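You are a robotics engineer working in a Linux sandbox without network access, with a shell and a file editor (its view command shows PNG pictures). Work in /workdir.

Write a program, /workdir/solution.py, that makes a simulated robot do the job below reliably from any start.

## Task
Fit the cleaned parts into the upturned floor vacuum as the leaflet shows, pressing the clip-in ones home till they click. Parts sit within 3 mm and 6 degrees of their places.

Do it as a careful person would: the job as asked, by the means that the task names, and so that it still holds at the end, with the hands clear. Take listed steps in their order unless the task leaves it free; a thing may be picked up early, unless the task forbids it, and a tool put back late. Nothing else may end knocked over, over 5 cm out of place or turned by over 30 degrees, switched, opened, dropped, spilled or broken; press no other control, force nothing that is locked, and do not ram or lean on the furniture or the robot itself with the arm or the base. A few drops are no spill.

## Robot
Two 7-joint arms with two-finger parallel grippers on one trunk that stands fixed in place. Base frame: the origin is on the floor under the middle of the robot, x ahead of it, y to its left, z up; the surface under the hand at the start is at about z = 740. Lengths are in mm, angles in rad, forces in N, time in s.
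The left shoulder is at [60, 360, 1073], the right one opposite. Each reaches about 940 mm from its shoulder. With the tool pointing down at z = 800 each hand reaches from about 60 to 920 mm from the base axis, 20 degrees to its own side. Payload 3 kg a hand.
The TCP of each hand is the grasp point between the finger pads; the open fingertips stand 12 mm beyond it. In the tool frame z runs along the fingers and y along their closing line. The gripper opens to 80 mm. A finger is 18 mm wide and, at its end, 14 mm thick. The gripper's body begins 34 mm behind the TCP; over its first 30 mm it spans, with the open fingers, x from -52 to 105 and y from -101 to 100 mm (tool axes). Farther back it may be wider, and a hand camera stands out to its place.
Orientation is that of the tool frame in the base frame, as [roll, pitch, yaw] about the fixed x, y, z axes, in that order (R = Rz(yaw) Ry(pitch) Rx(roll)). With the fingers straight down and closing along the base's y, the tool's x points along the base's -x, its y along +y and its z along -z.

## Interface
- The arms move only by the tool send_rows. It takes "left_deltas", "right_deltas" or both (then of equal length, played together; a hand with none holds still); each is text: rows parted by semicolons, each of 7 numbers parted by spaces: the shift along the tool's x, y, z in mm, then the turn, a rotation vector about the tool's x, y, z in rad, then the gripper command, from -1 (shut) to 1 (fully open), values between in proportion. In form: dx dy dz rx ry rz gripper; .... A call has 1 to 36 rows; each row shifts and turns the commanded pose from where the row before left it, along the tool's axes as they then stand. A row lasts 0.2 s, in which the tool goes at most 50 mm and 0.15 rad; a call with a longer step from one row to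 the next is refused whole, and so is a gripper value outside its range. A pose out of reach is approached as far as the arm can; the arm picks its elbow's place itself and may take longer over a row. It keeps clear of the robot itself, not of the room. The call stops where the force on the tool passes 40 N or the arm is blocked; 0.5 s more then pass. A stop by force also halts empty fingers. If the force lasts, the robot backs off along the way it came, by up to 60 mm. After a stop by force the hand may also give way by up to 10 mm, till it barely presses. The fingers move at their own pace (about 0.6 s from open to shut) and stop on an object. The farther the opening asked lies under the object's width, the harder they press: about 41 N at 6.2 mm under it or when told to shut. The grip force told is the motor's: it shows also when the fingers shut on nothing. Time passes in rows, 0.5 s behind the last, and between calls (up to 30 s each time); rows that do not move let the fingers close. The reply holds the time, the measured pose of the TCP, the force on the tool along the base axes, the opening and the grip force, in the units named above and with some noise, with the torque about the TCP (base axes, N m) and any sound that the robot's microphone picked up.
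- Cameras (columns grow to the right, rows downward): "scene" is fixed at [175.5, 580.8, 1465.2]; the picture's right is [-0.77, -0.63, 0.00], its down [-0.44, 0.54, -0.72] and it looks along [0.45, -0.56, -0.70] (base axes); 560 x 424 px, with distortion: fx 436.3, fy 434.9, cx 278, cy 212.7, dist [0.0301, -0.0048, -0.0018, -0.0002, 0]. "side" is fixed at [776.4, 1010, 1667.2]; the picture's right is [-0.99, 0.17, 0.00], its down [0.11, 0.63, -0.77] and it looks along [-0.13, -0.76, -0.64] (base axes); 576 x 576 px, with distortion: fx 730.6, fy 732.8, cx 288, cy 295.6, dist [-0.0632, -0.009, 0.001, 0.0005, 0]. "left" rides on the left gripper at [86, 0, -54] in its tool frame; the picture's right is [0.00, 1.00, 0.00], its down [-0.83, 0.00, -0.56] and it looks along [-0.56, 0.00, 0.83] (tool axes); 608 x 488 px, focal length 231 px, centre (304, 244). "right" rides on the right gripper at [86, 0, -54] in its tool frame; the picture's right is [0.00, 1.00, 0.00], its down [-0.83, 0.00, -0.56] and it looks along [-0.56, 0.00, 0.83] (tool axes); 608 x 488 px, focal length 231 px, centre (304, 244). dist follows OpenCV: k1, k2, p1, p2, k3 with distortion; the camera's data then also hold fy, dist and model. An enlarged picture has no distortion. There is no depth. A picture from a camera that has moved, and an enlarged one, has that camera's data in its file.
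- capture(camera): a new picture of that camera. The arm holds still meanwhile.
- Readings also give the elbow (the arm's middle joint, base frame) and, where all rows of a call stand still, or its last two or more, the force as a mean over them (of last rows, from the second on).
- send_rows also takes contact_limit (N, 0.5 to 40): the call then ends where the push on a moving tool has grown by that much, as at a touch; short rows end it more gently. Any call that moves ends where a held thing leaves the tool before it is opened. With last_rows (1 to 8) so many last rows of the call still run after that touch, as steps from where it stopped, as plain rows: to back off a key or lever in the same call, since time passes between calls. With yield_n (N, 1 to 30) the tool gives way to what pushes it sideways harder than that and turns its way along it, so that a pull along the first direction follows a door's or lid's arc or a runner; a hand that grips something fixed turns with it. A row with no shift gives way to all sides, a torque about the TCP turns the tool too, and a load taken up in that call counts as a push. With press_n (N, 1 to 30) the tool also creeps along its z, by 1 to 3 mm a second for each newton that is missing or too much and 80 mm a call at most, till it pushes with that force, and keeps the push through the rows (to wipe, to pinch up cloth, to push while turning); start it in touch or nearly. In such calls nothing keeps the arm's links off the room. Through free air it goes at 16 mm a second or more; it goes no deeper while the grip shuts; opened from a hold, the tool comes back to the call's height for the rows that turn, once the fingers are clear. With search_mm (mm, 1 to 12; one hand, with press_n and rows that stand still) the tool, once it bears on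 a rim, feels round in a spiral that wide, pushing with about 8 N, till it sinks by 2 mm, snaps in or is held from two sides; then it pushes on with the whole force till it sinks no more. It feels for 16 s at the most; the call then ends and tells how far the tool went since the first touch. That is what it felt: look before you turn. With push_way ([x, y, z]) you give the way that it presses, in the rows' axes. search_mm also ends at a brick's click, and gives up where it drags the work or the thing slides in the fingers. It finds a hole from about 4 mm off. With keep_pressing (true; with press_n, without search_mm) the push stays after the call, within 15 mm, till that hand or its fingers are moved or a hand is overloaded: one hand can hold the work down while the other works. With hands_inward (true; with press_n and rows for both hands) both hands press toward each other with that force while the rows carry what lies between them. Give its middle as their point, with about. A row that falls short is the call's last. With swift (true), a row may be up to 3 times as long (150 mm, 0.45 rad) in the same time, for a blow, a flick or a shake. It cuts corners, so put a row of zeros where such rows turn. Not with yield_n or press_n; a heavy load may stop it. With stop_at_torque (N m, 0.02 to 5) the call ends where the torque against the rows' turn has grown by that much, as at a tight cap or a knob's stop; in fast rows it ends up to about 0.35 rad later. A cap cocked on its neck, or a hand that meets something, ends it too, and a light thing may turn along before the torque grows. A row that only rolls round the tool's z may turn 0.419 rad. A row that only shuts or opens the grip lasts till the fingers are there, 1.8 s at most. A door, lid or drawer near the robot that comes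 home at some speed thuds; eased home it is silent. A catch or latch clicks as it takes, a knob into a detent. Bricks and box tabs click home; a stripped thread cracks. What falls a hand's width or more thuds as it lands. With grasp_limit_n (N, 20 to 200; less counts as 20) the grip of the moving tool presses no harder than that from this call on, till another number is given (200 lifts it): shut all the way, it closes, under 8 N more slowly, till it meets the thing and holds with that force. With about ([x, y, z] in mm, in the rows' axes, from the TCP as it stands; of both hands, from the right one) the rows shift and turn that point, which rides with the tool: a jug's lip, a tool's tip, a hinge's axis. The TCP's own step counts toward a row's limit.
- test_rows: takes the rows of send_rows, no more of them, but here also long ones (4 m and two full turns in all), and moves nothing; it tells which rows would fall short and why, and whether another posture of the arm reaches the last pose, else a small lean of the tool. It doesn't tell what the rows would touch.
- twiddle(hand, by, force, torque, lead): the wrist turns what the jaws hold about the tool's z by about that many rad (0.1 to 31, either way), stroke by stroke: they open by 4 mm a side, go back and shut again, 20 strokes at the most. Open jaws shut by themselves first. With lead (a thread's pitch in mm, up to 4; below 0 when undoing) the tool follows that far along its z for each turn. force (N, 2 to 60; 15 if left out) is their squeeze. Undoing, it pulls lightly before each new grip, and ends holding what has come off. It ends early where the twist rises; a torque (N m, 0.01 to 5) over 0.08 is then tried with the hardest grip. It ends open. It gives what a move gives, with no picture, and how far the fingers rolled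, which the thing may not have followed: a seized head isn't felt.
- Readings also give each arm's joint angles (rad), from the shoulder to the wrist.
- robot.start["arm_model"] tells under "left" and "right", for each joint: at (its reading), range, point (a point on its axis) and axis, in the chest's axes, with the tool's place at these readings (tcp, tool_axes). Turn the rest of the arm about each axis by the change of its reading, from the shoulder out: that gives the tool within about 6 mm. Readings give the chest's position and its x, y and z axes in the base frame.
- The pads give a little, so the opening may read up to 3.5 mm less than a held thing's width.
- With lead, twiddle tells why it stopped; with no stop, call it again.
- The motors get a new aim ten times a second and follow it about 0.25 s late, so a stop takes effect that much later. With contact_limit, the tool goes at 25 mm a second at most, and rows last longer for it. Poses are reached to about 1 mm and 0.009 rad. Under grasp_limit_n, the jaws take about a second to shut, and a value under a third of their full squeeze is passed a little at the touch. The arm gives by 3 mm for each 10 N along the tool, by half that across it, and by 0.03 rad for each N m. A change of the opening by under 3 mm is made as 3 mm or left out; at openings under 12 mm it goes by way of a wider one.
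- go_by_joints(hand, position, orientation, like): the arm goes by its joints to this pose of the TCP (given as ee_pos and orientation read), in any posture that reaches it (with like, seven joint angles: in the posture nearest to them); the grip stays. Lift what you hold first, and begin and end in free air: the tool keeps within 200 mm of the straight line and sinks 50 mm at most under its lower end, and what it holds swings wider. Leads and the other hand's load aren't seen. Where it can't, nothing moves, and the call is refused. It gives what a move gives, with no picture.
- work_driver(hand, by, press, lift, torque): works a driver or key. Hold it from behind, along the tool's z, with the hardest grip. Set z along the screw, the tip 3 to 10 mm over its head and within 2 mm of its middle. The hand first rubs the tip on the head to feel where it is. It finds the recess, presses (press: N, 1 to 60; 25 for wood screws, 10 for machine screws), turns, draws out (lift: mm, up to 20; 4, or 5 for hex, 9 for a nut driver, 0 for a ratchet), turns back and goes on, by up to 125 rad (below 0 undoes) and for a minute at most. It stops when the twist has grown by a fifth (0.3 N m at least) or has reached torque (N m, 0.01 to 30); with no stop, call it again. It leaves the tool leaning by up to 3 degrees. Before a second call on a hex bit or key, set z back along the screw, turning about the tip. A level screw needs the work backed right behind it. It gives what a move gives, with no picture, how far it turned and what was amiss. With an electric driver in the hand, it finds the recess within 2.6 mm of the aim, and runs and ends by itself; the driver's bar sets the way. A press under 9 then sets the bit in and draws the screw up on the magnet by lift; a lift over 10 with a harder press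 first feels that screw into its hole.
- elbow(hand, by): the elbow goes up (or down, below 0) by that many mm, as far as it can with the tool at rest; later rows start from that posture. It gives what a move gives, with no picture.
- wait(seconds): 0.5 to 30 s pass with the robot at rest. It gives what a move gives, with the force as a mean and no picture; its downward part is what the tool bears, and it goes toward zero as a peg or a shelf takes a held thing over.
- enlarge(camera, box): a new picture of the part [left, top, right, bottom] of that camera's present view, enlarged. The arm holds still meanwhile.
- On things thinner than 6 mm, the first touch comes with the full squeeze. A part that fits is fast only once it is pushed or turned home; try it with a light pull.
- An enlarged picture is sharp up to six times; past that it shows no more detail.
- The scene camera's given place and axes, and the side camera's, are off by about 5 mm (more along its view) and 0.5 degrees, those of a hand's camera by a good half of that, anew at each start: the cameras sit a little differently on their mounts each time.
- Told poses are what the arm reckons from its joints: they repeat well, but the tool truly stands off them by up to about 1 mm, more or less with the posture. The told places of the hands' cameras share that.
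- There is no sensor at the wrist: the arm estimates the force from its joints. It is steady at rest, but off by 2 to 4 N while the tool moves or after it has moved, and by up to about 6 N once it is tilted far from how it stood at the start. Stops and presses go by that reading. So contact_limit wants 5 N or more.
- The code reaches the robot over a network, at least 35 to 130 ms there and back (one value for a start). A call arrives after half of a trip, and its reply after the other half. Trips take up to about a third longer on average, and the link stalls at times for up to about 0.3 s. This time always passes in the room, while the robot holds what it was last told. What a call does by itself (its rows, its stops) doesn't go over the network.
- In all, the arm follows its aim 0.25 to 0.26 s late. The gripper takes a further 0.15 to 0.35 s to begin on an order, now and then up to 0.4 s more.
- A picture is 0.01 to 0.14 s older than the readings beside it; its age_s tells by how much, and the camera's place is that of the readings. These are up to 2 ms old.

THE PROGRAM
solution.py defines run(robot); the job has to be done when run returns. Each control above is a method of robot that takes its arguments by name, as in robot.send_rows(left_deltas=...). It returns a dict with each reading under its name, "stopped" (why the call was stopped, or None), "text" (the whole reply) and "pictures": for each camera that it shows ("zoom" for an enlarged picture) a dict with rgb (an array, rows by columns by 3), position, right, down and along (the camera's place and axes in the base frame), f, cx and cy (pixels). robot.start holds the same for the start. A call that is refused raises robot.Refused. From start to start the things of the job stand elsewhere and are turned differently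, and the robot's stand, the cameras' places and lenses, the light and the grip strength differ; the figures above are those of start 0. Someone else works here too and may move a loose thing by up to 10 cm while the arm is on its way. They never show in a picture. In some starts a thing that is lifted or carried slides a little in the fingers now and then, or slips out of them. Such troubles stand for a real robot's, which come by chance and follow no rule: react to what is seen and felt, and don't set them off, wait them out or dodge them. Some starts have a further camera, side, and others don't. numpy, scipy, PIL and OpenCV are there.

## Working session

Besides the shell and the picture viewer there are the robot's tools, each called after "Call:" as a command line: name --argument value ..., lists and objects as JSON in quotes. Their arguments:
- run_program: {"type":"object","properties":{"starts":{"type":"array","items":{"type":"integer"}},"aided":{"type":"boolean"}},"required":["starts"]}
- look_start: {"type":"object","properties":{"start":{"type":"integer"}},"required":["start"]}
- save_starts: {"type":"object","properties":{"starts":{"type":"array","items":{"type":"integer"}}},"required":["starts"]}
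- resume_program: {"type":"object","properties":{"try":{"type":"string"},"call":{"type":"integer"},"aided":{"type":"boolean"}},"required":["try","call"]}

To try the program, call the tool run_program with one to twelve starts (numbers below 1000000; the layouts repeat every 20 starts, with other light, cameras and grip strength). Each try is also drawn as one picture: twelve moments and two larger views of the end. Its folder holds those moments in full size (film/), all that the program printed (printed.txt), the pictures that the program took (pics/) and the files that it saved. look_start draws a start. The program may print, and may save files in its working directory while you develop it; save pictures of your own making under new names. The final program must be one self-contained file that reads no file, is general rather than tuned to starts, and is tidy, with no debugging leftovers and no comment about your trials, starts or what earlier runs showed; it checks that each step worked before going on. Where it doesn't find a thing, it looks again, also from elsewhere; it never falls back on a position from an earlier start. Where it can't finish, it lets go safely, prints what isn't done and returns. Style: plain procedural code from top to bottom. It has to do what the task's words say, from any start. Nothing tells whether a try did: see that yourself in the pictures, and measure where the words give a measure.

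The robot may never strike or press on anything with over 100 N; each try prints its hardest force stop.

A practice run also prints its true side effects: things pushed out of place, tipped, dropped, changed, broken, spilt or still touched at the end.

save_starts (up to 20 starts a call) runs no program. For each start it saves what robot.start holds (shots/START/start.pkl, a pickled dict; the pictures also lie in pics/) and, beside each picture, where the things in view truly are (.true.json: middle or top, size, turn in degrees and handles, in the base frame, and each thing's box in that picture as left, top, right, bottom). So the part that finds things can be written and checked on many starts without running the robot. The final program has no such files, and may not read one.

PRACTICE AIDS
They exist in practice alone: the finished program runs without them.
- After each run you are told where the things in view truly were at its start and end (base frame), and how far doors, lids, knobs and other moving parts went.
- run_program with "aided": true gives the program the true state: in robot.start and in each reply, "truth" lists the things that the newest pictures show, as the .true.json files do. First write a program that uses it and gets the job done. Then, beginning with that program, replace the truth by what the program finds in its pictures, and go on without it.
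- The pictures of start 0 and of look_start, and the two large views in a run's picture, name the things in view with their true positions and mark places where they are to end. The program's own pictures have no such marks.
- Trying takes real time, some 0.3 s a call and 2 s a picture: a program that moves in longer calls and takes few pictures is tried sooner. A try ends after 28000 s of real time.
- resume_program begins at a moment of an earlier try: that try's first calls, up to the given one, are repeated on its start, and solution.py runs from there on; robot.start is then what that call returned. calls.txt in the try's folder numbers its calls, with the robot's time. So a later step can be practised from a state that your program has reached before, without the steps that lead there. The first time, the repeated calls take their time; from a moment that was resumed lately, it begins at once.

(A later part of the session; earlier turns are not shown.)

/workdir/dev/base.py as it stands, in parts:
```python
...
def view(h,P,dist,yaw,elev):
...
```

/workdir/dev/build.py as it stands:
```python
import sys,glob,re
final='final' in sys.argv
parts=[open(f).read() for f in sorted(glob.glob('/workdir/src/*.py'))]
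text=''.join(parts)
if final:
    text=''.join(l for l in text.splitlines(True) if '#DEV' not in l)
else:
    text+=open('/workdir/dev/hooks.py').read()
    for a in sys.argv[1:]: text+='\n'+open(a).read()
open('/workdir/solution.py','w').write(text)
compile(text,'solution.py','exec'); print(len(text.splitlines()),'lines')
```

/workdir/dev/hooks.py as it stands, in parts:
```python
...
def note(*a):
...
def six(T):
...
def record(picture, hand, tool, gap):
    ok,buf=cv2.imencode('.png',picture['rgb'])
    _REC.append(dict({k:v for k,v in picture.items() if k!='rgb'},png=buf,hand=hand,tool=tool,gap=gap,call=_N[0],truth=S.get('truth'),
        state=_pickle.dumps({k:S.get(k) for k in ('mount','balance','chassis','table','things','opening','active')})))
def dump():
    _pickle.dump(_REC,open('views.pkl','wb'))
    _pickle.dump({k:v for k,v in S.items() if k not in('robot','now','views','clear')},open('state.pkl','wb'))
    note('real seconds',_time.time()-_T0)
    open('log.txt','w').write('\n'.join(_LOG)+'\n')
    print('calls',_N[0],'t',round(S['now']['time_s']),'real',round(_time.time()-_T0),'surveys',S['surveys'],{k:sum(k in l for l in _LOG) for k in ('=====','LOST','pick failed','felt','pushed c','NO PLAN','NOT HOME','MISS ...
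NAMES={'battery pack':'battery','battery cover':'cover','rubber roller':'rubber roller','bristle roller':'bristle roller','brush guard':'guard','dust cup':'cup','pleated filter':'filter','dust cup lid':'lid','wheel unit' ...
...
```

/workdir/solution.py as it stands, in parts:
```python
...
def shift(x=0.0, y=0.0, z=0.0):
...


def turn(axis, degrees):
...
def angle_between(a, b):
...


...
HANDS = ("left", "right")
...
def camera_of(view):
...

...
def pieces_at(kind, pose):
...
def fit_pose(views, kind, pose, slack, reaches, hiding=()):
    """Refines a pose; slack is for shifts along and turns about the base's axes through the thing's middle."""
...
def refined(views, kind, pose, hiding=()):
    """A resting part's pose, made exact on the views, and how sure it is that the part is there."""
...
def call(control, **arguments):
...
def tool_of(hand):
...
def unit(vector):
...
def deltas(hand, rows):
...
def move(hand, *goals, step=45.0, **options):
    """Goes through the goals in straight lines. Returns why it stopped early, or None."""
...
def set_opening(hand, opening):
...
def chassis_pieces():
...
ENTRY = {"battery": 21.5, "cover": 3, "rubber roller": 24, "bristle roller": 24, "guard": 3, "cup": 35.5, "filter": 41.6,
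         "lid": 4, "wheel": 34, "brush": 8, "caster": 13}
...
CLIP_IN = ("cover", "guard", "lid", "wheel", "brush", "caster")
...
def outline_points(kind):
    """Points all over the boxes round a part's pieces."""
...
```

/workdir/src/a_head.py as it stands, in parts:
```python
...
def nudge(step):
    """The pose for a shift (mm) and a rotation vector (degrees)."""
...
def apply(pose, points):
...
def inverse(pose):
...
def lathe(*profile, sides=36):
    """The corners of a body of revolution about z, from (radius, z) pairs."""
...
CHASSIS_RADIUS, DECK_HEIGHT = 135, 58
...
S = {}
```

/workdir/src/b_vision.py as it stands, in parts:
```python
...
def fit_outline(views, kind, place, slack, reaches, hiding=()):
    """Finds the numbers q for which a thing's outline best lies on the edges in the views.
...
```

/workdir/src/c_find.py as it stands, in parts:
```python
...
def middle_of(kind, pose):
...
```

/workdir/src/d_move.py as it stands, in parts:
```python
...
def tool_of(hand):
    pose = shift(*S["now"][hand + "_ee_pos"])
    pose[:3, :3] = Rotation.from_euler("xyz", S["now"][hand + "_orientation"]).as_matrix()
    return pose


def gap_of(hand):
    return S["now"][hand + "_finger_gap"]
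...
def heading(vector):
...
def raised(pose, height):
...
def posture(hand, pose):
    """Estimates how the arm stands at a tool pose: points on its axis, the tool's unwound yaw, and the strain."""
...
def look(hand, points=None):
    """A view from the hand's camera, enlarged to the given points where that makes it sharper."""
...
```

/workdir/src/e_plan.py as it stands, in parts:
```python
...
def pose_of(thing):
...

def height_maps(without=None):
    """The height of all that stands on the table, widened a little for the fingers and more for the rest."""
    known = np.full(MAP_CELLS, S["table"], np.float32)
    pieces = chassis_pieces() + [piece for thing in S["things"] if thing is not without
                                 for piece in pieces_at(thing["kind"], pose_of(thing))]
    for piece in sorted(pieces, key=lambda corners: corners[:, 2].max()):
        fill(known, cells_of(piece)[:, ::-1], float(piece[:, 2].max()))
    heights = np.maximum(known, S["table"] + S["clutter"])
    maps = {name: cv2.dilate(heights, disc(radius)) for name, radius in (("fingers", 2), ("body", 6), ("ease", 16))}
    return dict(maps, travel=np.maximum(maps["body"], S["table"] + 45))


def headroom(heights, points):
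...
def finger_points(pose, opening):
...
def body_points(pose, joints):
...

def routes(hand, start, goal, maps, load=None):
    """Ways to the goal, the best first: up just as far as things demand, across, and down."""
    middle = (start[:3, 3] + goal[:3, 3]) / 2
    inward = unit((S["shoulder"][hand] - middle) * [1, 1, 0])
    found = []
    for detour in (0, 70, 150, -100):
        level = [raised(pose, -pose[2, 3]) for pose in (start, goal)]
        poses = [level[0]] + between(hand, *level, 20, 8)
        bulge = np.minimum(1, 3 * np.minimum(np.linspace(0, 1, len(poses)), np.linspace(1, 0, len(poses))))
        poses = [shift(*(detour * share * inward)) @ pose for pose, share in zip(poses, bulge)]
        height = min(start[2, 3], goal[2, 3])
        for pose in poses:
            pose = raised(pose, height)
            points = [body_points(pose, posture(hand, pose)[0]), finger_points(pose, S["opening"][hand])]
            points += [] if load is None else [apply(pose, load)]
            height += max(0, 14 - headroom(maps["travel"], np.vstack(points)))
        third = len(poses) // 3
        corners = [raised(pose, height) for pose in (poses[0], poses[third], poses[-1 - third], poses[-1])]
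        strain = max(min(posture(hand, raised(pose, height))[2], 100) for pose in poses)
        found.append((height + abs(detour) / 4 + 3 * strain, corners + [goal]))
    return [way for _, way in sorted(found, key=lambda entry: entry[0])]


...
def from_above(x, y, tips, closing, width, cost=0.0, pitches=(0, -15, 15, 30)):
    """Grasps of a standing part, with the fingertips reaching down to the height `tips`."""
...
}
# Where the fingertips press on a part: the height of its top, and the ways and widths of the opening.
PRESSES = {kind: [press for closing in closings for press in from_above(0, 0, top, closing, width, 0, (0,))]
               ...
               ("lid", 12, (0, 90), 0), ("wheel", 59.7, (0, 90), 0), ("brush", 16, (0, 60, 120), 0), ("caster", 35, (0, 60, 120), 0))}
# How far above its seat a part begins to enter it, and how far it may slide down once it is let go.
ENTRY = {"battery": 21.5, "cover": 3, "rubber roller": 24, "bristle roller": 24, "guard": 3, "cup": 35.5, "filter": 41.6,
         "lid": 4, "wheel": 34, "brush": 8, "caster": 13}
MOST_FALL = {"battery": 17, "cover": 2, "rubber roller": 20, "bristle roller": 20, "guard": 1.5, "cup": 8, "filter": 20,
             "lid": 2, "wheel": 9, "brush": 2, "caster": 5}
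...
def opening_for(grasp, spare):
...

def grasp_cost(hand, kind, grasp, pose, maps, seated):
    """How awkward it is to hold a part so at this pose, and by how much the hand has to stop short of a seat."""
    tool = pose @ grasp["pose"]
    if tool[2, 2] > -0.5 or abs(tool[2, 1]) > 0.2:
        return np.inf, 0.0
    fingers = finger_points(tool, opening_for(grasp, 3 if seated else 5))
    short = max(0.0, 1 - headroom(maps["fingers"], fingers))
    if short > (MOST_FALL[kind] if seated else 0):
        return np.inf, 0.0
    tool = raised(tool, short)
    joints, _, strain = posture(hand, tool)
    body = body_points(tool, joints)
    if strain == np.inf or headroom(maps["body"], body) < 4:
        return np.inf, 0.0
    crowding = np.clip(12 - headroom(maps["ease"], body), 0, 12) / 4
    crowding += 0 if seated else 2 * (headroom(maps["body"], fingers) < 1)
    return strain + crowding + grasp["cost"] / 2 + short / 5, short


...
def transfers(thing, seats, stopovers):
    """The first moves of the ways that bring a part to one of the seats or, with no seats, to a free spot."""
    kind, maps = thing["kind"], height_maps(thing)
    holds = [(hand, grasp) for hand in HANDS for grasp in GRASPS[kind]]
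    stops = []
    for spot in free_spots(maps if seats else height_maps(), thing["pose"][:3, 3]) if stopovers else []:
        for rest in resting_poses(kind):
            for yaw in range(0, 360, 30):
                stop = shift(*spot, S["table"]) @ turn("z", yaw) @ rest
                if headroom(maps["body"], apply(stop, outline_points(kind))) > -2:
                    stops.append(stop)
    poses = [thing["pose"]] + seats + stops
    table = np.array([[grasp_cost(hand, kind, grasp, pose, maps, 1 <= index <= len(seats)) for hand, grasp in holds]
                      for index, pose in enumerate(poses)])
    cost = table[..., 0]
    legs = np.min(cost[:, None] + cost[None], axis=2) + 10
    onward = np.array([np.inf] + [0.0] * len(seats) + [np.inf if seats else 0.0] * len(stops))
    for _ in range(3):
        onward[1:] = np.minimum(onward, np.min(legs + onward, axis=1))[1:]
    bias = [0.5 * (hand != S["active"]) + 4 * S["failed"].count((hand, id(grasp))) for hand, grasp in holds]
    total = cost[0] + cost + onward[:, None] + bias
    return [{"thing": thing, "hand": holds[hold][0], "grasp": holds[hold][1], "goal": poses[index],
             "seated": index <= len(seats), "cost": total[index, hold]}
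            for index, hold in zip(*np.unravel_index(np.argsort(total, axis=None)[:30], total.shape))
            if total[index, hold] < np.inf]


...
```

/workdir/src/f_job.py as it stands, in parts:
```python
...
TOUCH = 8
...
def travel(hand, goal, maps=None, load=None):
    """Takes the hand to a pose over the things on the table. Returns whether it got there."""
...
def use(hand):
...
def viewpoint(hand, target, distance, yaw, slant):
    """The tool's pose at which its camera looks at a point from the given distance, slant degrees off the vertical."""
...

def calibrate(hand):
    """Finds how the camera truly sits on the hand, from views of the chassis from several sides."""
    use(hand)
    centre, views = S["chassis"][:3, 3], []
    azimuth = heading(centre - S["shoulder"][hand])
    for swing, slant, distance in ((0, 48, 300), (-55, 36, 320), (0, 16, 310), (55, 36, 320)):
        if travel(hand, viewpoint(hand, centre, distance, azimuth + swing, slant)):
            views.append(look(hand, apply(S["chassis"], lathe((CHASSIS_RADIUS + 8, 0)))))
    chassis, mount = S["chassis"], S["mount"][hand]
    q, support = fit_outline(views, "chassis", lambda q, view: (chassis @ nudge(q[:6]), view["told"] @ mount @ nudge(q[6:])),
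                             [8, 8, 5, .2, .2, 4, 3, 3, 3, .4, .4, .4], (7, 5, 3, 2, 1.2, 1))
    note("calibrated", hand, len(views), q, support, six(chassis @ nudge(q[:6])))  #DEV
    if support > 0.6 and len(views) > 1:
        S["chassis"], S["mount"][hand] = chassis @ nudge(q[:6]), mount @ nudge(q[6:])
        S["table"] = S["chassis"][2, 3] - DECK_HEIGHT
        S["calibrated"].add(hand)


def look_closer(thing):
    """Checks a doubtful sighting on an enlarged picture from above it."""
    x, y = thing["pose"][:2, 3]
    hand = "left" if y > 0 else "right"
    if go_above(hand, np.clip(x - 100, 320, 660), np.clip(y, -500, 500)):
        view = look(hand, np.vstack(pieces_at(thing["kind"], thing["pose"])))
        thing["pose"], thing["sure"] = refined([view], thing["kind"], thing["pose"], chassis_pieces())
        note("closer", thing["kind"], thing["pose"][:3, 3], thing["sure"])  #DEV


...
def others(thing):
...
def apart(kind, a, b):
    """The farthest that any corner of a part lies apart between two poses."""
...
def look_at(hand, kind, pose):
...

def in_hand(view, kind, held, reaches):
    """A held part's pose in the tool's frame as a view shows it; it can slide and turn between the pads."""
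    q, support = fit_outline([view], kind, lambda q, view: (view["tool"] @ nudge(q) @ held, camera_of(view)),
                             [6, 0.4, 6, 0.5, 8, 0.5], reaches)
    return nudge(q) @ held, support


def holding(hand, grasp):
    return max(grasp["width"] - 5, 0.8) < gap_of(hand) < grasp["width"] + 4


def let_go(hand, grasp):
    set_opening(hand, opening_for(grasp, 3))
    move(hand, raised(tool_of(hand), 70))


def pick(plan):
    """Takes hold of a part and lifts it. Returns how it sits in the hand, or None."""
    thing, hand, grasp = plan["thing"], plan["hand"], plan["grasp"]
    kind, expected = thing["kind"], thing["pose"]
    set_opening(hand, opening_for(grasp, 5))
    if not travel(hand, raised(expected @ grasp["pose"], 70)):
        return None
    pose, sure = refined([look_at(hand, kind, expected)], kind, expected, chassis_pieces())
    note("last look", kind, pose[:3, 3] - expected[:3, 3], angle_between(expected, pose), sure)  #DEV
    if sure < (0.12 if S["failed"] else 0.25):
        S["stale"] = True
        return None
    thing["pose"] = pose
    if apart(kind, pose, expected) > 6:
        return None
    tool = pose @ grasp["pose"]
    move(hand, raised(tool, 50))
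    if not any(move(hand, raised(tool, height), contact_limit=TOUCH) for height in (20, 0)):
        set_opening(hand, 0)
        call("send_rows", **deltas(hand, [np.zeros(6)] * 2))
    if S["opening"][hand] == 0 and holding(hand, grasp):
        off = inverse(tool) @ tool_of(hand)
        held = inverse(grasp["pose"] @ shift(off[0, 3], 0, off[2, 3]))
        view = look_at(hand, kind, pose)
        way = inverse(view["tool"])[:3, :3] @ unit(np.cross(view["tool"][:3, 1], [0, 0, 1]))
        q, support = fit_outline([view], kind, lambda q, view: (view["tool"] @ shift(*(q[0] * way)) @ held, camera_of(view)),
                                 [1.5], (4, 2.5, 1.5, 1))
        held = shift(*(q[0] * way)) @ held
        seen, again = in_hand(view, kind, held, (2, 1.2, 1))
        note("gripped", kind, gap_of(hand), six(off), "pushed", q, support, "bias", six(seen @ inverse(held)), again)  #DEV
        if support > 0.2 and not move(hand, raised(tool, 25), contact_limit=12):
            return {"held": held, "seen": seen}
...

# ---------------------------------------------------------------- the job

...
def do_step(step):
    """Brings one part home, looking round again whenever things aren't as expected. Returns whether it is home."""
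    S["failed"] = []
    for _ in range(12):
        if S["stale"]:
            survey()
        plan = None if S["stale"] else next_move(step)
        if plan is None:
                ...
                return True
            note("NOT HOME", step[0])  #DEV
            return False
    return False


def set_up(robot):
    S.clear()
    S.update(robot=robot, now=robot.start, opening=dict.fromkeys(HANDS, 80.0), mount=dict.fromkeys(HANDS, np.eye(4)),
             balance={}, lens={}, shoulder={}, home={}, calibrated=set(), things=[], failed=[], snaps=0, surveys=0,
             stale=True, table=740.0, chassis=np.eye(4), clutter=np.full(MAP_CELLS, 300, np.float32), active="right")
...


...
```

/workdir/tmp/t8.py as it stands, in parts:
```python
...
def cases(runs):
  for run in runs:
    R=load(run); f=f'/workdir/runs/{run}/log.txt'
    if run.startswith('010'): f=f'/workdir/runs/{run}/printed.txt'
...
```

```bash
cd /workdir && cp -r src tmp/src_w3 && python3 - <<'EOF'
import re
def sub(path, a, b, n=1):
    t=open(path).read(); assert t.count(a)>=1,(path,a); 
    if n==1: assert t.count(a)==1,(path,a,t.count(a))
    open(path,'w').write(t.replace(a,b))
d='src/d_move.py'; e='src/e_plan.py'; f='src/f_job.py'
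sub(d,'''.as_matrix()
    return pose


def gap_of''','''.as_matrix()
    return S["offset"][hand] @ pose


def gap_of''')
# routes
sub(e,'''def routes(hand''','''def lifted_clear(hand, pose, maps, load=None):
    """The pose, raised till the arm and its load pass over all that is under them."""
    points = [body_points(pose, posture(hand, pose)[0]), finger_points(pose, S["opening"][hand])]
    points += [] if load is None else [apply(pose, load)]
    return raised(pose, max(0, 14 - headroom(maps["travel"], np.vstack(points))))


def routes(hand''')
sub(e,'''            pose = raised(pose, height)
            points = [body_points(pose, posture(hand, pose)[0]), finger_points(pose, S["opening"][hand])]
            points += [] if load is None else [apply(pose, load)]
            height += max(0, 14 - headroom(maps["travel"], np.vstack(points)))
''','''            height = lifted_clear(hand, raised(pose, height), maps, load)[2, 3]
''')
t=open(e).read()
i=t.index('# Where the fingertips press'); j=t.index('# How far above its seat')
t=t[:i]+'''# Where the fingertips press on a part: the spots along it, the height of its top, the hand's turns and its opening.
PRESSES = {kind: [[press for closing in closings for press in from_above(x, 0, top, closing, width, 0, (0,))] for x in spots]
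           for kind, spots, top, closings, width in (
               ("battery", [0], 20.6, (0, 90), 0), ("cover", [0], 14, (0, 90), 0),
               ("rubber roller", [-69.5, 69.5], 28, (0, 90), 0), ("bristle roller", [-69.5, 69.5], 28, (0, 90), 0),
               ("guard", [0], 12, (0,), 58), ("cup", [0], 44, (0,), 36), ("filter", [0], 35.5, (0, 90), 0),
               ("lid", [0], 12.8, (0, 90), 0), ("wheel", [0], 59.7, (0, 90), 0), ("brush", [0], 16, (0, 60, 120), 0),
               ("caster", [0], 35, (0, 60, 120), 0))}
'''+t[j:]
t=t.replace('"lid": 4, "wheel": 34','"lid": 5, "wheel": 34')
open(e,'w').write(t)
sub(e,'''def grasp_cost(hand, kind, grasp, pose, maps, seated):
    """How awkward it is to hold a part so at this pose, and by how much the hand has to stop short of a seat."""
''','''def shortfall(tool, grasp, maps, spare=3):
    """How far above a pose the hand has to stay so that its open fingers touch nothing."""
    return max(0.0, 1 - headroom(maps["fingers"], finger_points(tool, opening_for(grasp, spare))))


def grasp_cost(hand, grasp, pose, maps, most_short):
    """How awkward it is to hold a part so at this pose; on the chassis the hand may stop short of it."""
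''')
sub(e,'''        return np.inf, 0.0
    fingers = finger_points(tool, opening_for(grasp, 3 if seated else 5))
    short = max(0.0, 1 - headroom(maps["fingers"], fingers))
    if short > (MOST_FALL[kind] if seated else 0):
        return np.inf, 0.0
''','''        return np.inf
    short = shortfall(tool, grasp, maps, 3 if most_short else 5)
    if short > most_short:
        return np.inf
''')
sub(e,'''        return np.inf, 0.0
    crowding =''','''        return np.inf
    crowding =''')
sub(e,'''    crowding += 0 if seated else 2 * (headroom(maps["body"], fingers) < 1)
    return strain + crowding + grasp["cost"] / 2 + short / 5, short''','''    crowding += 0 if most_short else 2 * (headroom(maps["body"], finger_points(tool, opening_for(grasp, 5))) < 1)
    return strain + crowding + grasp["cost"] / 2 + short / 5''')
sub(e,'''    table = np.array([[grasp_cost(hand, kind, grasp, pose, maps, 1 <= index <= len(seats)) for hand, grasp in holds]
                      for index, pose in enumerate(poses)])
    cost = table[..., 0]
''','''    shorts = [min(MOST_FALL[kind], 7) * on_chassis(thing)] + [MOST_FALL[kind]] * len(seats) + [0] * len(stops)
    cost = np.array([[grasp_cost(hand, grasp, pose, maps, short) for hand, grasp in holds] for pose, short in zip(poses, shorts)])
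''')
sub(e,'''def height_maps(''','''def on_chassis(thing):
    return np.linalg.norm(middle_of(thing["kind"], pose_of(thing))[:2] - S["chassis"][:2, 3]) < CHASSIS_RADIUS


def height_maps(''')

t=open(f).read()
i=t.index('def calibrate('); j=t.index('def look_closer(')
t=t[:i]+'''def calibrate(hand, views):
    """Finds how the camera truly sits on the hand, and how this arm reckons, from views of the chassis."""
    use(hand)
    chassis, centre = S["chassis"], S["chassis"][:3, 3]
    azimuth, far = heading(centre - S["shoulder"][hand]), len(views)
    for swing, slant, distance in ((0, 48, 300), (-60, 30, 200), (0, 16, 310), (60, 30, 200)):
        if travel(hand, viewpoint(hand, centre, distance, azimuth + swing, slant), chassis_map()):
            views.append(look(hand, apply(chassis, lathe((CHASSIS_RADIUS + 8, 0)))))
    q, support, _ = fit_outline(views, "chassis", lambda q, view: (chassis @ nudge(q[:6]), view["told"] @ nudge(q[6:])),
                                [8, 8, 5, .2, .2, 4, 3, 3, 3, .4, .4, .4], (7, 5, 3, 2, 1.2, 1))
    note("calibrated", hand, len(views), q, support, six(chassis @ nudge(q[:6])))  #DEV
    if support > 0.55 and len(views) > far + 1:
        if not S["calibrated"]:
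            S["chassis"] = chassis @ nudge(q[:6])
            S["table"] = S["chassis"][2, 3] - DECK_HEIGHT
        S["mount"][hand], S["offset"][hand] = nudge(q[6:]), S["chassis"] @ inverse(chassis @ nudge(q[:6]))
        S["calibrated"].add(hand)


'''+t[j:]
open(f,'w').write(t)
EOF
cat tmp/t10.py; grep -n "clutter" src/f_job.py
```

```text
exec(open('/workdir/tmp/t8.py').read().split("if __name__")[0])
for run,hand,hov in (('012_start58','right',(88,117)),('012_start41','right',(85,114))):
    R=load(run); C=list(cases([run]))
    cal=[getview(r) for r in R if 40<r['call']<=52]; far=[getview(r) for r in R if r['call']<=40 and r['hand']==hand]; hv=[getview(at(R,n)) for n in hov]
    for v,c in zip(hv,C): v['open']=open_pixels(v,pieces_at(c[1],v['tool']@c[2]))
    ch=S['chassis']; print(run,six(S['mount'][hand]).round(2))
    for name,views in (('cal',cal),('cal+hover',cal+hv),('cal+far',cal+far),('all',cal+hv+far),('hover+far',hv+far)):
        q,s,_=fit_outline(views,'chassis',lambda q,v:(ch@nudge(q[:6]),v['told']@nudge(q[6:])),[8, 8, 5, .2, .2, 4, 3, 3, 3, .4, .4, .4], (7, 5, 3, 2, 1.2, 1))
        out=''
        for _,kind,held,r0,r1 in C[:2]:
            v=getview(r1); S['mount']=dict(S['mount']); S['mount'][hand]=nudge(q[6:])
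            q1,s1,w=fit_outline([v],kind,lambda q,view:(view['tool']@nudge(q)@held,camera_of(view)),[4,1.5,4,.3,5,.4],(7,5,3,2,1.2)); out+=f' {kind} {q1[[0,1,2,4]].round(1)}'
        print(f'{name:10s}',six(ch@nudge(q[:6]))[[0,1,2,5]].round(1),q[6:].round(2),round(s,2),out)
106:    S["clutter"] = np.full(MAP_CELLS, 300, np.float32)
121:        S["clutter"], S["stale"] = map_clutter(views), False
357:             stale=True, table=740.0, chassis=np.eye(4), clutter=np.full(MAP_CELLS, 300, np.float32), active="right")
```

```bash
cd /workdir && python3 - <<'EOF'
f='src/f_job.py'
t=open(f).read()
t=t.replace(', slant), chassis_map()):',', slant)):')
t=t.replace('''            calibrate(hand)
''','''            calibrate(hand, [view for view in views if view["hand"] == hand])
''')
i=t.index('def in_hand('); j=t.index('# ---------------------------------------------------------------- the job')
t=t[:i]+'''def holding(hand, grasp):
    return max(grasp["width"] - 5, 0.8) < gap_of(hand) < grasp["width"] + 4


def let_go(hand, grasp):
    set_opening(hand, opening_for(grasp, 3))
    move(hand, raised(tool_of(hand), 70))


def overlook(hand, tool, point):
    """A pose with the tool's orientation from which its camera looks steeply down on a point."""
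    slant = np.clip(np.arcsin(tool[2, 0]), 0.28, 0.7)
    eye = point - 140 * tool[:3, :3] @ [-np.sin(slant), 0, np.cos(slant)]
    return shift(*(eye - apply(tool, S["lens"][hand]["on_tool"][:3, 3]))) @ tool


def last_look(thing, hand, grasp, maps):
    """Makes a part's pose exact from close by. Returns whether it lies where the grasp was planned for."""
    kind, expected = thing["kind"], thing["pose"]
    tool = expected @ grasp["pose"]
    if not any(travel(hand, lifted_clear(hand, pose, maps), maps)
               for pose in (overlook(hand, tool, middle_of(kind, expected)), raised(tool, 70))):
        return False
    pose, sure = refined([look_at(hand, kind, expected)], kind, expected, [] if on_chassis(thing) else chassis_pieces())
    note("last look", kind, pose[:3, 3] - expected[:3, 3], angle_between(expected, pose), sure)  #DEV
    if sure < (0.12 if S["failed"] else 0.25):
        S["stale"] = True
        return False
    thing["pose"] = pose
    return apart(kind, pose, expected) < 6


def pick(plan):
    """Takes hold of a part and lifts it. Returns its pose in the tool's frame, or None."""
    thing, hand, grasp = plan["thing"], plan["hand"], plan["grasp"]
    set_opening(hand, opening_for(grasp, 5))
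    if not last_look(thing, hand, grasp, height_maps()):
        return None
    kind, pose = thing["kind"], thing["pose"]
    tool = pose @ grasp["pose"]
    tool = raised(tool, shortfall(tool, grasp, height_maps(thing)) * on_chassis(thing))
    if not travel(hand, raised(tool, 45)):
        return None
    if not any(move(hand, raised(tool, height), contact_limit=TOUCH) for height in (20, 0)):
        set_opening(hand, 0)
        call("send_rows", **deltas(hand, [np.zeros(6)] * 2))
    if S["opening"][hand] == 0 and holding(hand, grasp):
        off = inverse(tool) @ tool_of(hand)
        held = inverse(tool @ shift(off[0, 3], 0, off[2, 3])) @ pose
        view = look_at(hand, kind, pose)
        way = inverse(view["tool"])[:3, :3] @ unit(np.cross(view["tool"][:3, 1], [0, 0, 1]))
        q, support, _ = fit_outline([view], kind, lambda q, view: (view["tool"] @ shift(*(q[0] * way)) @ held, camera_of(view)),
                                    [1.5], (4, 2.5, 1.5, 1))
        note("gripped", kind, gap_of(hand), six(off), "pushed", q, support)  #DEV
        if support > 0.2 and not move(hand, raised(tool, 25), contact_limit=12):
            return shift(*(q[0] * way * (abs(q[0]) > 1.2))) @ held
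    note("pick failed", gap_of(hand))  #DEV
    let_go(hand, grasp)
    S["stale"] = True
    return None


def in_hand(hand, kind, held):
    """A held part's pose in the tool's frame as it is seen now, for it may have slid between the pads; or None."""
    view = look_at(hand, kind, tool_of(hand) @ held)
    still, slid = (fit_outline([view], kind, lambda q, view: (view["tool"] @ nudge(q) @ held, camera_of(view)), slack, reaches)
                   for slack, reaches in (([.35, 1.5, .35, .3, .4, .4], (3, 2, 1.2)), ([4, 1.5, 4, .3, 5, .4], (7, 5, 3, 2, 1.2))))
    q, support, _ = slid if slid[1] > still[1] + 0.17 else still
    note("held", kind, "still", still[0][:3], still[1], "slid", slid[0][[0, 1, 2, 4]], slid[1], "SLID" * (q is slid[0]), "gap", gap_of(hand))  #DEV
    return nudge(q) @ held if support > 0.2 else None


def follow_chassis(hand, hiding):
    """Fits the chassis anew as this hand's camera sees it. Returns whether it is still in its place."""
    pose, support, _ = fit_pose([look(hand)], "chassis", S["chassis"], [3, 3, 1, .2, .2, 1], (4, 3, 2, 1.2, 1), hiding)
    note("chassis", six(inverse(S["chassis"]) @ pose), support)  #DEV
    if support > 0.45:
        S["chassis"] = pose
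    return support > 0.45


def bear_down(hand, force, **search):
    """Presses straight down; with search_mm it feels its way off a rim."""
    down = inverse(tool_of(hand))[:3, :3] @ [0, 0, -1]
    call("send_rows", **deltas(hand, [np.zeros(6)] * 8), press_n=force, push_way=down.tolist(), **search)


def put(plan, goal, seated):
    """Brings the held part down at a pose on the table or into a seat. Returns whether it is there."""
    thing, hand, grasp, kind = plan["thing"], plan["hand"], plan["grasp"], plan["thing"]["kind"]
    entry, seat = ENTRY[kind] * seated, inverse(S["chassis"]) @ goal
    for _ in range(4):
        load = apply(plan["held"], outline_points(kind))
        if not travel(hand, raised(goal @ inverse(plan["held"]), entry + 24), height_maps(thing), load):
            return False
        held = in_hand(hand, kind, plan["held"]) if holding(hand, grasp) else None
        if held is None and (seated or not holding(hand, grasp)):
            return False
        held = plan["held"] = plan["held"] if held is None else held
        if seated:
            if not follow_chassis(hand, others(thing) + pieces_at(kind, tool_of(hand) @ held)):
                S["stale"] = True
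                return False
            goal = S["chassis"] @ seat
        tool = goal @ inverse(held)
        short = shortfall(tool, grasp, height_maps(thing)) * seated
        if short > MOST_FALL[kind] + 2:
            return False
        move(hand, raised(tool, entry + 14))
        any(move(hand, raised(tool, height), contact_limit=TOUCH) for height in (entry + 4, short - 0.5))
        enough = min(short + 3, max(entry - 2, 2.2, short + 1.5)) if seated else 5
        note("down", kind, "short", short, (tool_of(hand) @ held)[:3, 3] - goal[:3, 3], "enough", enough)  #DEV
        if seated and holding(hand, grasp) and tool_of(hand)[2, 3] - tool[2, 3] > enough and not S["snaps"]:
            bear_down(hand, 9, search_mm=4)
            note("felt", kind, (tool_of(hand) @ held)[:3, 3] - goal[:3, 3])  #DEV
        if not holding(hand, grasp):
            return False
        if tool_of(hand)[2, 3] - tool[2, 3] <= enough or S["snaps"]:
            thing.update({"seat": seat} if seated else {"pose": goal})
            return True
        move(hand, raised(tool_of(hand), entry + 15), contact_limit=20)
        if kind == "lid" and seated:
            # The slot for the cup's divider is hidden under the lid, so the other way round is tried next.
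            plan["held"], thing["pose"] = held @ turn("z", 180), thing["pose"] @ turn("z", 180)
            if grasp_cost(hand, dict(grasp, pose=inverse(plan["held"])), goal, height_maps(thing), MOST_FALL[kind] + 2) > 50:
                return False
    return False


def transfer(plan):
    """Picks a part up and puts it where the plan says, or else back. Returns whether the plan was met."""
    thing, hand = plan["thing"], plan["hand"]
    plan["held"] = pick(plan)
    if plan["held"] is None:
        return False
    S["snaps"] = 0
    done = put(plan, plan["goal"], plan["seated"])
    if not done and not (holding(hand, plan["grasp"]) and put(plan, thing["pose"], False)):
        note("LOST", thing["kind"], gap_of(hand), tool_of(hand)[:3, 3])  #DEV
        S["stale"] = True
        if holding(hand, plan["grasp"]):
            move(hand, raised(tool_of(hand), S["table"] - tool_of(hand)[2, 3]), contact_limit=TOUCH)
    let_go(hand, plan["grasp"])
    return done


def press_at(hand, kind, tool):
    """Presses a part down with the fingertips, harder and harder till it clicks. Returns how far it stands proud."""
    def proud():
        note("pressed", kind, tool_of(hand)[:3, 3] - tool[:3, 3], S["now"][hand + "_ft_force"], S["snaps"])  #DEV
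        return tool_of(hand)[2, 3] - tool[2, 3]

    move(hand, raised(tool, ENTRY[kind] + 5))
    move(hand, raised(tool, 4), contact_limit=TOUCH)
    bear_down(hand, 10)
    if proud() > 3 and kind not in CLIP_IN:
        bear_down(hand, 15, search_mm=3)
    for stage in range(4):
        height = proud()
        if kind not in CLIP_IN or S["snaps"] or height > 4 and stage > 1:
            return height
        move(hand, raised(tool, height + 4))
        move(hand, raised(tool, height - 1), contact_limit=TOUCH)
        if stage < 2:
            bear_down(hand, 30 if height < 4 else 15, **({"search_mm": 3} if stage or height > 4 else {}))
        else:
            note("pushed clip", kind)  #DEV
            move(hand, raised(tool_of(hand), -23 if stage == 2 else -19), step=8 if stage == 2 else 20)
    return proud()


def press_home(thing, hand):
    """Feels whether a part lies in its seat and presses a clip-in one till it clicks. Returns whether it is home."""
    kind, pose, maps, heights = thing["kind"], pose_of(thing), height_maps(thing), []
    for presses in PRESSES[kind]:
        presses = sorted(presses, key=lambda press: grasp_cost(hand, press, pose, maps, 20)
                         + angle_between(pose @ press["pose"], tool_of(hand)) / 90)
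        set_opening(hand, presses[0]["width"])
        tool = next((tool for tool in (pose @ press["pose"] for press in presses) if travel(hand, raised(tool, 45))), None)
        if tool is not None:
            heights.append(press_at(hand, kind, tool))
            move(hand, raised(tool, 50))
    if heights and max(heights) < 3 and (S["snaps"] or kind not in CLIP_IN):
        return True
    del thing["seat"]
    thing["pose"] = raised(pose, np.mean(heights or [0])) @ turn("z", 180 * (kind == "lid"))
    return False


'''+t[j:]
t=t.replace('''            note("NOT HOME", step[0])  #DEV
            return False
''','''            note("NOT HOME", step[0])  #DEV
''')
t=t.replace('''mount=dict.fromkeys(HANDS, np.eye(4)),
             balance''','''mount=dict.fromkeys(HANDS, np.eye(4)),
             offset=dict.fromkeys(HANDS, np.eye(4)), balance''')
open(f,'w').write(t)
h='dev/hooks.py'
t=open(h).read()
t=t.replace("('mount','balance'","('mount','offset','balance'").replace("'felt','pushed c'","'felt','SLID','pushed clip'")
open(h,'w').write(t)
EOF
python3 dev/build.py && python3 -m pyflakes solution.py 2>/dev/null | head
```

```text
1419 lines
```

Call:
run_program --starts '[41,42]'

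```text
start 41: the program ran to its end; ended at 915 s after 650 calls; force stops 0; side effects: none; picture: runs/016_start41/film.png
truly, at the start (base frame, mm): floor vacuum chassis middle [522.0, 166.0, 773.0], turned -91.0 degrees; bristle roller middle [315.0, 171.0, 754.0], turned -97.0 degrees; rubber roller middle [362.0, 347.0, 754.0], turned -169.0 degrees; battery pack middle [539.0, -31.0, 750.0], turned -87.0 degrees; dust cup middle [371.0, -77.0, 762.0], turned -91.0 degrees; pleated filter middle [305.0, -166.0, 757.0], turned 174.0 degrees; brush guard middle [478.0, 440.0, 746.0], turned 178.0 degrees; wheel unit middle [631.0, 422.0, 755.0], turned -67.0 degrees; wheel unit middle [337.0, 438.0, 755.0], turned -30.0 degrees; battery cover middle [543.0, -215.0, 747.0], turned -95.0 degrees; ball caster middle [292.0, -81.0, 752.0], turned 113.0 degrees; corner brush middle [632.0, -32.0, 748.0], turned -62.0 degrees; corner brush middle [719.0, -188.0, 748.0], turned 123.0 degrees; dust cup lid middle [463.0, -61.0, 746.0], turned -96.0 degrees; caster stand middle [449.0, -205.0, 749.0], turned -90.0 degrees; red label bottle middle [529.0, -350.0, 800.0], turned -90.0 degrees
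truly, at the end (base frame, mm): floor vacuum chassis middle [522.0, 166.0, 773.0], turned -91.0 degrees; bristle roller middle [515.0, 167.0, 785.0], turned -91.0 degrees; rubber roller middle [547.0, 166.0, 785.0], turned -91.0 degrees; battery pack middle [459.0, 168.0, 784.0], turned -91.0 degrees; dust cup middle [608.0, 164.0, 784.0], turned -91.0 degrees; pleated filter middle [607.0, 128.0, 783.0], turned -92.0 degrees; brush guard middle [530.0, 166.0, 801.0], turned 89.0 degrees; wheel unit middle [528.0, 62.0, 794.0], turned -91.0 degrees; wheel unit middle [533.0, 270.0, 794.0], turned -91.0 degrees; battery cover middle [458.0, 168.0, 802.0], turned -91.0 degrees; ball caster middle [409.0, 169.0, 803.0], turned -103.0 degrees; corner brush middle [435.0, 90.0, 806.0], turned 150.0 degrees; corner brush middle [453.0, 254.0, 806.0], turned 28.0 degrees; dust cup lid middle [608.0, 164.0, 809.0], turned -91.0 degrees; green label bottle middle [444.0, -430.0, 800.0], turned -90.0 degrees; dip tube middle [608.0, -595.0, 811.0], turned -90.0 degrees
All parts are fitted.
calls 650 t 914 real 733 surveys 2 {'=====': 17, 'felt': 1, 'SLID': 4, 'NO PLAN': 1}

start 42: the program ran to its end; ended at 1378 s after 966 calls; force stops 0; side effects: none; picture: runs/016_start42/film.png
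truly, at the start (base frame, mm): floor vacuum chassis middle [555.0, 117.0, 773.0], turned -89.0 degrees; bristle roller middle [337.0, 111.0, 754.0], turned -101.0 degrees; rubber roller middle [407.0, 364.0, 754.0], turned -97.0 degrees; battery pack middle [459.0, -319.0, 751.0], turned -173.0 degrees; dust cup middle [424.0, -135.0, 762.0], turned -90.0 degrees; pleated filter middle [520.0, -193.0, 757.0], turned 104.0 degrees; brush guard middle [550.0, 362.0, 746.0], turned -108.0 degrees; wheel unit middle [655.0, 388.0, 770.0], turned -10.0 degrees; wheel unit middle [711.0, 476.0, 755.0], turned -122.0 degrees; battery cover middle [608.0, -242.0, 747.0], turned -43.0 degrees; ball caster middle [515.0, -117.0, 752.0], turned 88.0 degrees; corner brush middle [356.0, -27.0, 748.0], turned 96.0 degrees; corner brush middle [792.0, -187.0, 748.0], turned -119.0 degrees; dust cup lid middle [345.0, -186.0, 746.0], turned 95.0 degrees; caster stand middle [499.0, -255.0, 749.0], turned -90.0 degrees; trigger head middle [477.0, -395.0, 772.0], turned 0.0 degrees
truly, at the end (base frame, mm): floor vacuum chassis middle [555.0, 115.0, 773.0], turned -89.0 degrees; bristle roller middle [547.0, 116.0, 785.0], turned -88.0 degrees; rubber roller middle [579.0, 117.0, 785.0], turned 91.0 degrees; battery pack middle [492.0, 115.0, 784.0], turned 91.0 degrees; dust cup middle [641.0, 117.0, 784.0], turned -89.0 degrees; pleated filter middle [642.0, 82.0, 783.0], turned 90.0 degrees; brush guard middle [563.0, 116.0, 801.0], turned 91.0 degrees; wheel unit middle [560.0, 219.0, 794.0], turned 91.0 degrees; wheel unit middle [566.0, 12.0, 794.0], turned 91.0 degrees; battery cover middle [491.0, 114.0, 802.0], turned -89.0 degrees; ball caster middle [442.0, 112.0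, 803.0], turned -96.0 degrees; corner brush middle [472.0, 35.0, 806.0], turned 152.0 degrees; corner brush middle [468.0, 199.0, 806.0], turned 151.0 degrees; dust cup lid middle [641.0, 117.0, 809.0], turned -89.0 degrees; green label bottle middle [494.0, -480.0, 800.0], turned -90.0 degrees; trigger head middle [477.0, -395.0, 772.0], turned 0.0 degrees
All parts are fitted.
calls 966 t 1378 real 1077 surveys 6 {'=====': 24, 'LOST': 1, 'pick failed': 4, 'felt': 5, 'SLID': 4, 'thud': 1}
```

```bash
cd /workdir && cat > dev/lg.py <<'EOF'
# usage: lg.py run [from [to]]  : compact log
import sys,re,glob
d=sorted(glob.glob('/workdir/runs/*'+sys.argv[1]+'*'))[-1]; a=int(sys.argv[2]) if len(sys.argv)>2 else 0; b=int(sys.argv[3]) if len(sys.argv)>3 else 10**9
last=None
for l in open(d+'/log.txt'):
    m=re.match(r'\[(\d+) t(\d+)\] (.*)',l)
    if not m or not a<=int(m[1])<=b: continue
    s=m[3]
    s=re.sub(r", 'push_way': \[.*?\]","",s); s=re.sub(r"stopped in row \d+ \(\w+ hand\): ","",s); s=s.replace("{'contact_limit': 8} ","").replace(" {} "," ").replace("'","")
    s=re.sub(r"(it sank|it bears|it felt|the force on).{20,}?( p \[| \{)",lambda k:k[0][:38]+k[2],s)
    if s==last: continue
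    last=s; print(m[1],s.strip()[:200])
EOF
python3 dev/lg.py 016_start41 | grep -v " chassis \["
```

```text
40 chassis found 0.9 [(np.float32(-0.226), 0.84), (np.float32(-0.09), 0.34)]
52 calibrated right 10 [-2.2,-0.3,-0.4,0,0.1,-0.2,-0.8,-1.7,-0.3,0.2,-0.1,0.1] 0.93 [521.2,166.9,798,0,0.1,-91.2]
66 calibrated left 10 [0.4,1.1,0.5,0.1,-0.1,0,1,0.6,0.1,-0.1,0.1,0.3] 0.95 [522.4,166.4,798.5,0,-0.1,-91.2]
71 closer brush [722.2,-193.6,740.0] 0.89
71 leaflet 698.0 -68.0 352.0 0.0
71 survey [521.2,166.9,798,0,0.1,-91.2] wheel:0.88@310,454 lid:0.85@462,-60 cover:0.84@542,-215 wheel:0.83@619,451 rubber roller:0.70@361,348 bristle roller:0.62@315,171 cup:0.61@370,-76 battery:0.53@539
73 ===== battery right [0,0,23,0,0,0.0] [457.2,168.2,773.5] True 3.23
77 last look battery [-0.1,0,0.0] 0.43 0.87
84 gripped battery 29.6 [0,-0.4,0.2,0.3,-0.3,0.3] pushed [0.6] 0.56
88 held battery still [-0.1,0.9,-0.1] 0.99 slid [0.2,0.9,-0.5,-0.3] 1.0  gap 29.6
92 down battery short 15.05 [-0.2,0.3,14.6] enough 18.05
100 pressed battery [0.6,0.5,0.8] [-2.6, -1.9, 10.0] 0
103 ===== cover right [1.8,0,18.9,0,15,0.0] [457.1,168.2,795.1] True 2.26
107 last look cover [-0.1,-0.3,0.0] 0.05 1.0
114 gripped cover 10.9 [0,0.2,-0.4,-0.1,0,0.2] pushed [0.4] 0.74
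118 held cover still [-0.3,0.9,-0.3] 0.94 slid [0.1,0.8,-1.1,-0.2] 0.94  gap 10.9
122 down cover short 0.0 [0.3,0.7,1.4] enough 2.2
130 pressed cover [-0.3,0.6,1.6] [-2.3, -4.0, 10.1] 0
133 {press_n: 30}  {heard: snap} p [457.3,167.8,821.4] F [-6.4,-11.2,28.6] gap 0.0
133 pressed cover [0,-0.4,0.3] [-6.4, -11.2, 28.6] 1
136 ===== rubber roller right [-1.8,0,23.4,0,-15,0.0] [545.5,166.4,771.1] True 5.25
140 last look rubber roller [-0.3,0.4,0] 0.11 0.9
147 gripped rubber roller 24.1 [0.6,0.2,0.3,0,0.1,-0.4] pushed [0.5] 0.42
151 held rubber roller still [-0.6,0.5,-0.2] 0.31 slid [-1.2,0.7,0,0] 0.52 SLID gap 24.1
155 down rubber roller short 19.35 [-0.2,0.3,19.4] enough 22
163 pressed rubber roller [0.8,0.1,0.4] [-0.5, -0.7, 9.3] 0
170 pressed rubber roller [0,0.3,0.3] [0.3, -1.7, 6.5] 0
173 ===== bristle roller right [-69.5,0,32,0,0,0.0] [513.2,166.9,771.0] True 11.82
177 last look bristle roller [0.1,0.1,0.0] 0.06 0.4
184 gripped bristle roller 27.2 [-0.5,-0.3,0.3,0.1,-0.4,0.0] pushed [0.0] 0.49
188 held bristle roller still [-0.1,0.8,-0.1] 0.55 slid [-0.8,0.5,-0.2,4.3] 0.4  gap 27.2
192 down bristle roller short 9.42 [0,0,8.6] enough 12.42
200 pressed bristle roller [-0.4,0.3,0.5] [-2.4, -2.1, 10.3] 0
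207 pressed bristle roller [0.8,-0.2,0.5] [-0.6, -2.4, 10.8] 0
212 ===== guard left [1.8,36,17.9,0,15,0.0] [529.3,167.2,795.1] True 5.02
216 last look guard [-0.1,-0.6,0.1] 0.02 0.52
223 gripped guard 8.8 [-0.3,0.3,-0.3,-0.3,0,0.3] pushed [0] 0.8
227 held guard still [0.3,-0.3,0.1] 0.91 slid [0.4,-0.3,0.1,0.1] 0.91  gap 8.8
231 down guard short 0.03 [-0.1,-0.2,0.6] enough 2.2
239 pressed guard [0.4,-0.8,0.9] [-2.5, 2.4, 9.5] 0
242 {press_n: 30}  {heard: snap} p [530.1,166,819.5] F [-8.4,4.5,28.7] gap 58.1
242 pressed guard [0.1,-0.1,-0.1] [-8.4, 4.5, 28.7] 1
245 ===== cup left [13.6,0,42,0,0,-90.0] [605.8,164.9,762.6] True 5.85
249 last look cup [0.1,-0.6,0.0] 0.03 0.85
256 gripped cup 2.4 [0.4,-0.7,-0.4,-0.2,0,-0.2] pushed [0.2] 0.89
260 held cup still [0,-0.1,-0.1] 1.0 slid [0.1,-0.1,-0.1,-0.3] 1.0  gap 2.4
264 down cup short 6.52 [-0.2,-0.5,5.9] enough 9.52
272 pressed cup [0.5,0.2,-0.7] [-2.0, 1.6, 8.7] 0
275 ===== filter left [0,0,37,0,0,90.0] [605.5,129.3,764.8] True 3.75
279 last look filter [0,-0.1,0.0] 0.28 1.0
286 gripped filter 38.1 [-0.2,-0.5,0.5,0.2,0.3,0.1] pushed [0.5] 0.91
290 held filter still [-0.1,0.2,-0.1] 0.5 slid [0,0.2,-0.4,0.2] 0.52  gap 38.1
294 down filter short 18.46 [0,0.2,18.4] enough 21.46
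302 pressed filter [0.5,-0.5,0.2] [0.5, 0.4, 10.2] 0
305 ===== lid left [-1.8,0,18.4,-23.5,0,178.5] [606,165.4,801.6] True 1.93
309 last look lid [-0.1,-0.4,0] 0.12 0.97
316 gripped lid 49.0 [0.6,-0.3,-0.1,-0.1,-0.2,-0.3] pushed [-0.2] 1.0
320 held lid still [-0.1,-0.2,0] 0.78 slid [0,-0.2,0.5,0.5] 0.96 SLID gap 49.0
324 TOUCH p [607.3,165.8,825.4] F [0.8,0.6,1.1] gap 49.0
324 down lid short 1.18 [0.2,-0.3,3.8] enough 3
325 {press_n: 9, search_mm: 4}  {the left tool went since the first touch: [0.7, 0.8, -0.1]} p [608.2,166.7,825.1] F [-1.1,2.3,8.1] gap 49.0
325 felt lid [1.1,0.5,3.5]
329 held lid still [-0.1,0.1,-0.1] 0.82 slid [-0.2,0.1,-0.1,-0.1] 0.82  gap 49.0
333 down lid short 1.17 [0.1,0,1.3] enough 3
341 pressed lid [1,-0.1,1.6] [-0.7, 0.3, 9.6] 0
344 {press_n: 30}  {heard: snap} p [607.8,164.4,827.2] F [-8.7,3.7,31.0] gap 0.0
344 pressed lid [0.4,-0.3,0.3] [-8.7, 3.7, 31.0] 1
347 ===== wheel left [-8,0,24,0,-37,0.0] [420,-68,740.0] False 13.66
351 last look wheel [0.3,-0.5,0.0] 0.02 0.84
358 gripped wheel 76.2 [0.2,-0.3,-0.2,0.5,-0.1,-0.1] pushed [0] 0.79
363 held wheel still [-0.1,-0.3,-0.2] 0.84 slid [0.8,-0.2,-1.2,-0.6] 0.77  gap 76.2
366 down wheel short 0.0 [-0.6,0.1,0] enough 5
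370 ===== wheel left [0,0,50,0,0,90.0] [531.4,270.7,763.9] True 2.18
374 last look wheel [-0.2,-0.1,0.0] 0.25 0.49
381 gripped wheel 18.0 [0.4,-0.3,-0.1,-0.3,0.3,0.0] pushed [0.5] 0.91
385 held wheel still [0,-0.3,0.0] 0.42 slid [-0.2,-0.3,0.4,-0.1] 0.41  gap 18.0
389 down wheel short 5.98 [0.5,-0.2,5.2] enough 8.98
397 pressed wheel [1.1,0.6,1.3] [-0.5, 1.0, 9.8] 0
400 {press_n: 30}  {heard: snap} p [532.8,270.6,836.4] F [-6.9,5.5,29.6] gap 0.0
400 pressed wheel [0.2,0.4,0.1] [-6.9, 5.5, 29.6] 1
403 ===== wheel left [-8,0,24,0,-45,0.0] [547.8,430.8,755.0] False 22.95
407 last look wheel [-0.1,-0.6,0.0] 0.02 0.72
414 gripped wheel 76.2 [-0.2,-0.2,-1,-0.2,0.2,-0.1] pushed [0.1] 0.83
418 held wheel still [-0.2,0,-0.4] 0.88 slid [0.1,0,-0.7,0.5] 0.87  gap 76.2
421 down wheel short 0.0 [0.1,-0.2,0.4] enough 5
425 ===== wheel left [-8,0,24,-85.9,0,158.2] [616,366,740.0] False 12.95
430 last look wheel [0.1,-0.3,0.0] 0.02 0.35
437 gripped wheel 76.2 [-0.2,0.4,-0.1,0,0.3,0.2] pushed [0.3] 0.56
442 held wheel still [-0.4,-0.3,-0.6] 1.0 slid [-0.5,-0.3,-0.6,0.3] 1.0  gap 76.2
445 down wheel short 0.0 [-0.2,0.2,0.6] enough 5
449 ===== wheel left [0,0,50,0,0,90.0] [527.5,62.7,764.2] True 1.58
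453 last look wheel [0.1,-1.3,0.0] 0.07 0.49
460 gripped wheel 18.0 [0.3,-0.3,-0.6,0.2,0,-0.1] pushed [0.5] 0.78
464 held wheel still [0,0,0] 0.39 slid [0,0,-0.1,0.2] 0.39  gap 18.0
468 down wheel short 5.49 [-0.3,-0.4,4.6] enough 8.49
476 pressed wheel [-0.6,-0.5,1.1] [-1.6, 1.9, 8.8] 0
479 {press_n: 30}  {heard: snap} p [528.3,61.8,836.3] F [-9.4,7.6,32.7] gap 0.0
479 pressed wheel [0.1,0,-0.1] [-9.4, 7.6, 32.7] 1
484 ===== caster right [-5.5,0,26,-85.9,0,158.2] [408.3,168.7,785.3] True 3.37
489 last look caster [2.1,0.5,0.0] 4.88 0.53
496 gripped caster 22.8 [-0.4,-0.5,0.6,0.1,0,0] pushed [-0.1] 0.26
500 held caster still [0,-0.1,0] 0.08 slid [-1.8,0.2,-2.5,-0.2] 0.2  gap 22.8
503 held caster still [0,-0.1,0.0] 0.0 slid [-1.6,0.2,-3.6,-0.1] 0.07  gap 22.8
506 down caster short 0.0 [-0.6,1.1,0.1] enough 5
510 ===== caster right [-5.5,0,26,0,-37,0.0] [408.3,168.7,785.3] True 6.82
515 last look caster [-2,-0.2,0] 1.11 0.54
522 gripped caster 22.4 [-0.7,0.6,-0.4,-0.1,0,0.0] pushed [0.2] 0.32
526 held caster still [0,0.8,0.1] 0.63 slid [-0.1,0.8,0.3,-0.2] 0.67  gap 22.4
530 down caster short 2.18 [-0.1,0.1,2.1] enough 5.18
538 pressed caster [0.8,0,1.1] [-1.3, -3.0, 10.6] 0
541 {press_n: 30}  {heard: snap} p [410.5,168.7,831.5] F [-4.4,-7.1,29.4] gap 0.0
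541 pressed caster [1.3,0.8,-0.4] [-4.4, -7.1, 29.4] 1
544 ===== brush right [-3.2,5.6,15.5,0,0,120.0] [445.9,249.1,797.9] True 0.0
548 last look brush [0.5,-1.4,0] 0.04 0.86
555 gripped brush 22.8 [0.6,-0.3,-0.3,0,0.2,0.0] pushed [-0.7] 0.8
559 held brush still [0.3,0.6,0.4] 0.5 slid [0.6,0.6,0.8,-1.5] 0.91 SLID gap 22.8
563 TOUCH p [451.6,252.6,815.1] F [0.6,-1,2.6] gap 22.8
563 down brush short 0.0 [0.3,0.5,0.7] enough 3.0
571 pressed brush [-0.2,0.4,1.1] [-2.7, -4.1, 11.8] 0
574 {press_n: 30}  {heard: snap} p [445.3,249.5,825.8] F [-6,-6.2,29.1] gap 0.0
574 pressed brush [-0.1,-0.1,-0.1] [-6.0, -6.2, 29.1] 1
575 NO PLAN brush
613 chassis found 0.79 [(np.float32(-0.229), 0.58), (np.float32(-0.103), 0.31)]
613 leaflet 699.1 -38.7 383.51 -2.5
613 survey [521.2,166.9,798.2,0,0,-91.2] brush:0.35@627,-24  []
617 ===== brush right [-2.3,-4.1,17.4,-7.9,13.6,59.6] [441.5,86.6,798.2] True 5.0
621 last look brush [0.2,-0.7,0] 0.02 0.93
628 gripped brush 22.8 [-0.9,-0.2,-1.2,0,0.4,-0.5] pushed [-0.3] 0.95
632 held brush still [0.1,0.2,0.1] 0.42 slid [1.1,0.2,1.6,-1.6] 0.91 SLID gap 22.8
636 down brush short 0.0 [0.5,0.2,0.4] enough 3.0
644 pressed brush [0.5,0.1,1.8] [-1.2, -1.3, 9.6] 0
647 {press_n: 30}  {heard: snap} p [442,86.1,826.0] F [-8.8,-7.2,30.0] gap 0.0
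647 pressed brush [0.7,0.5,0.4] [-8.8, -7.2, 30.0] 1
650 real seconds 732.79
```

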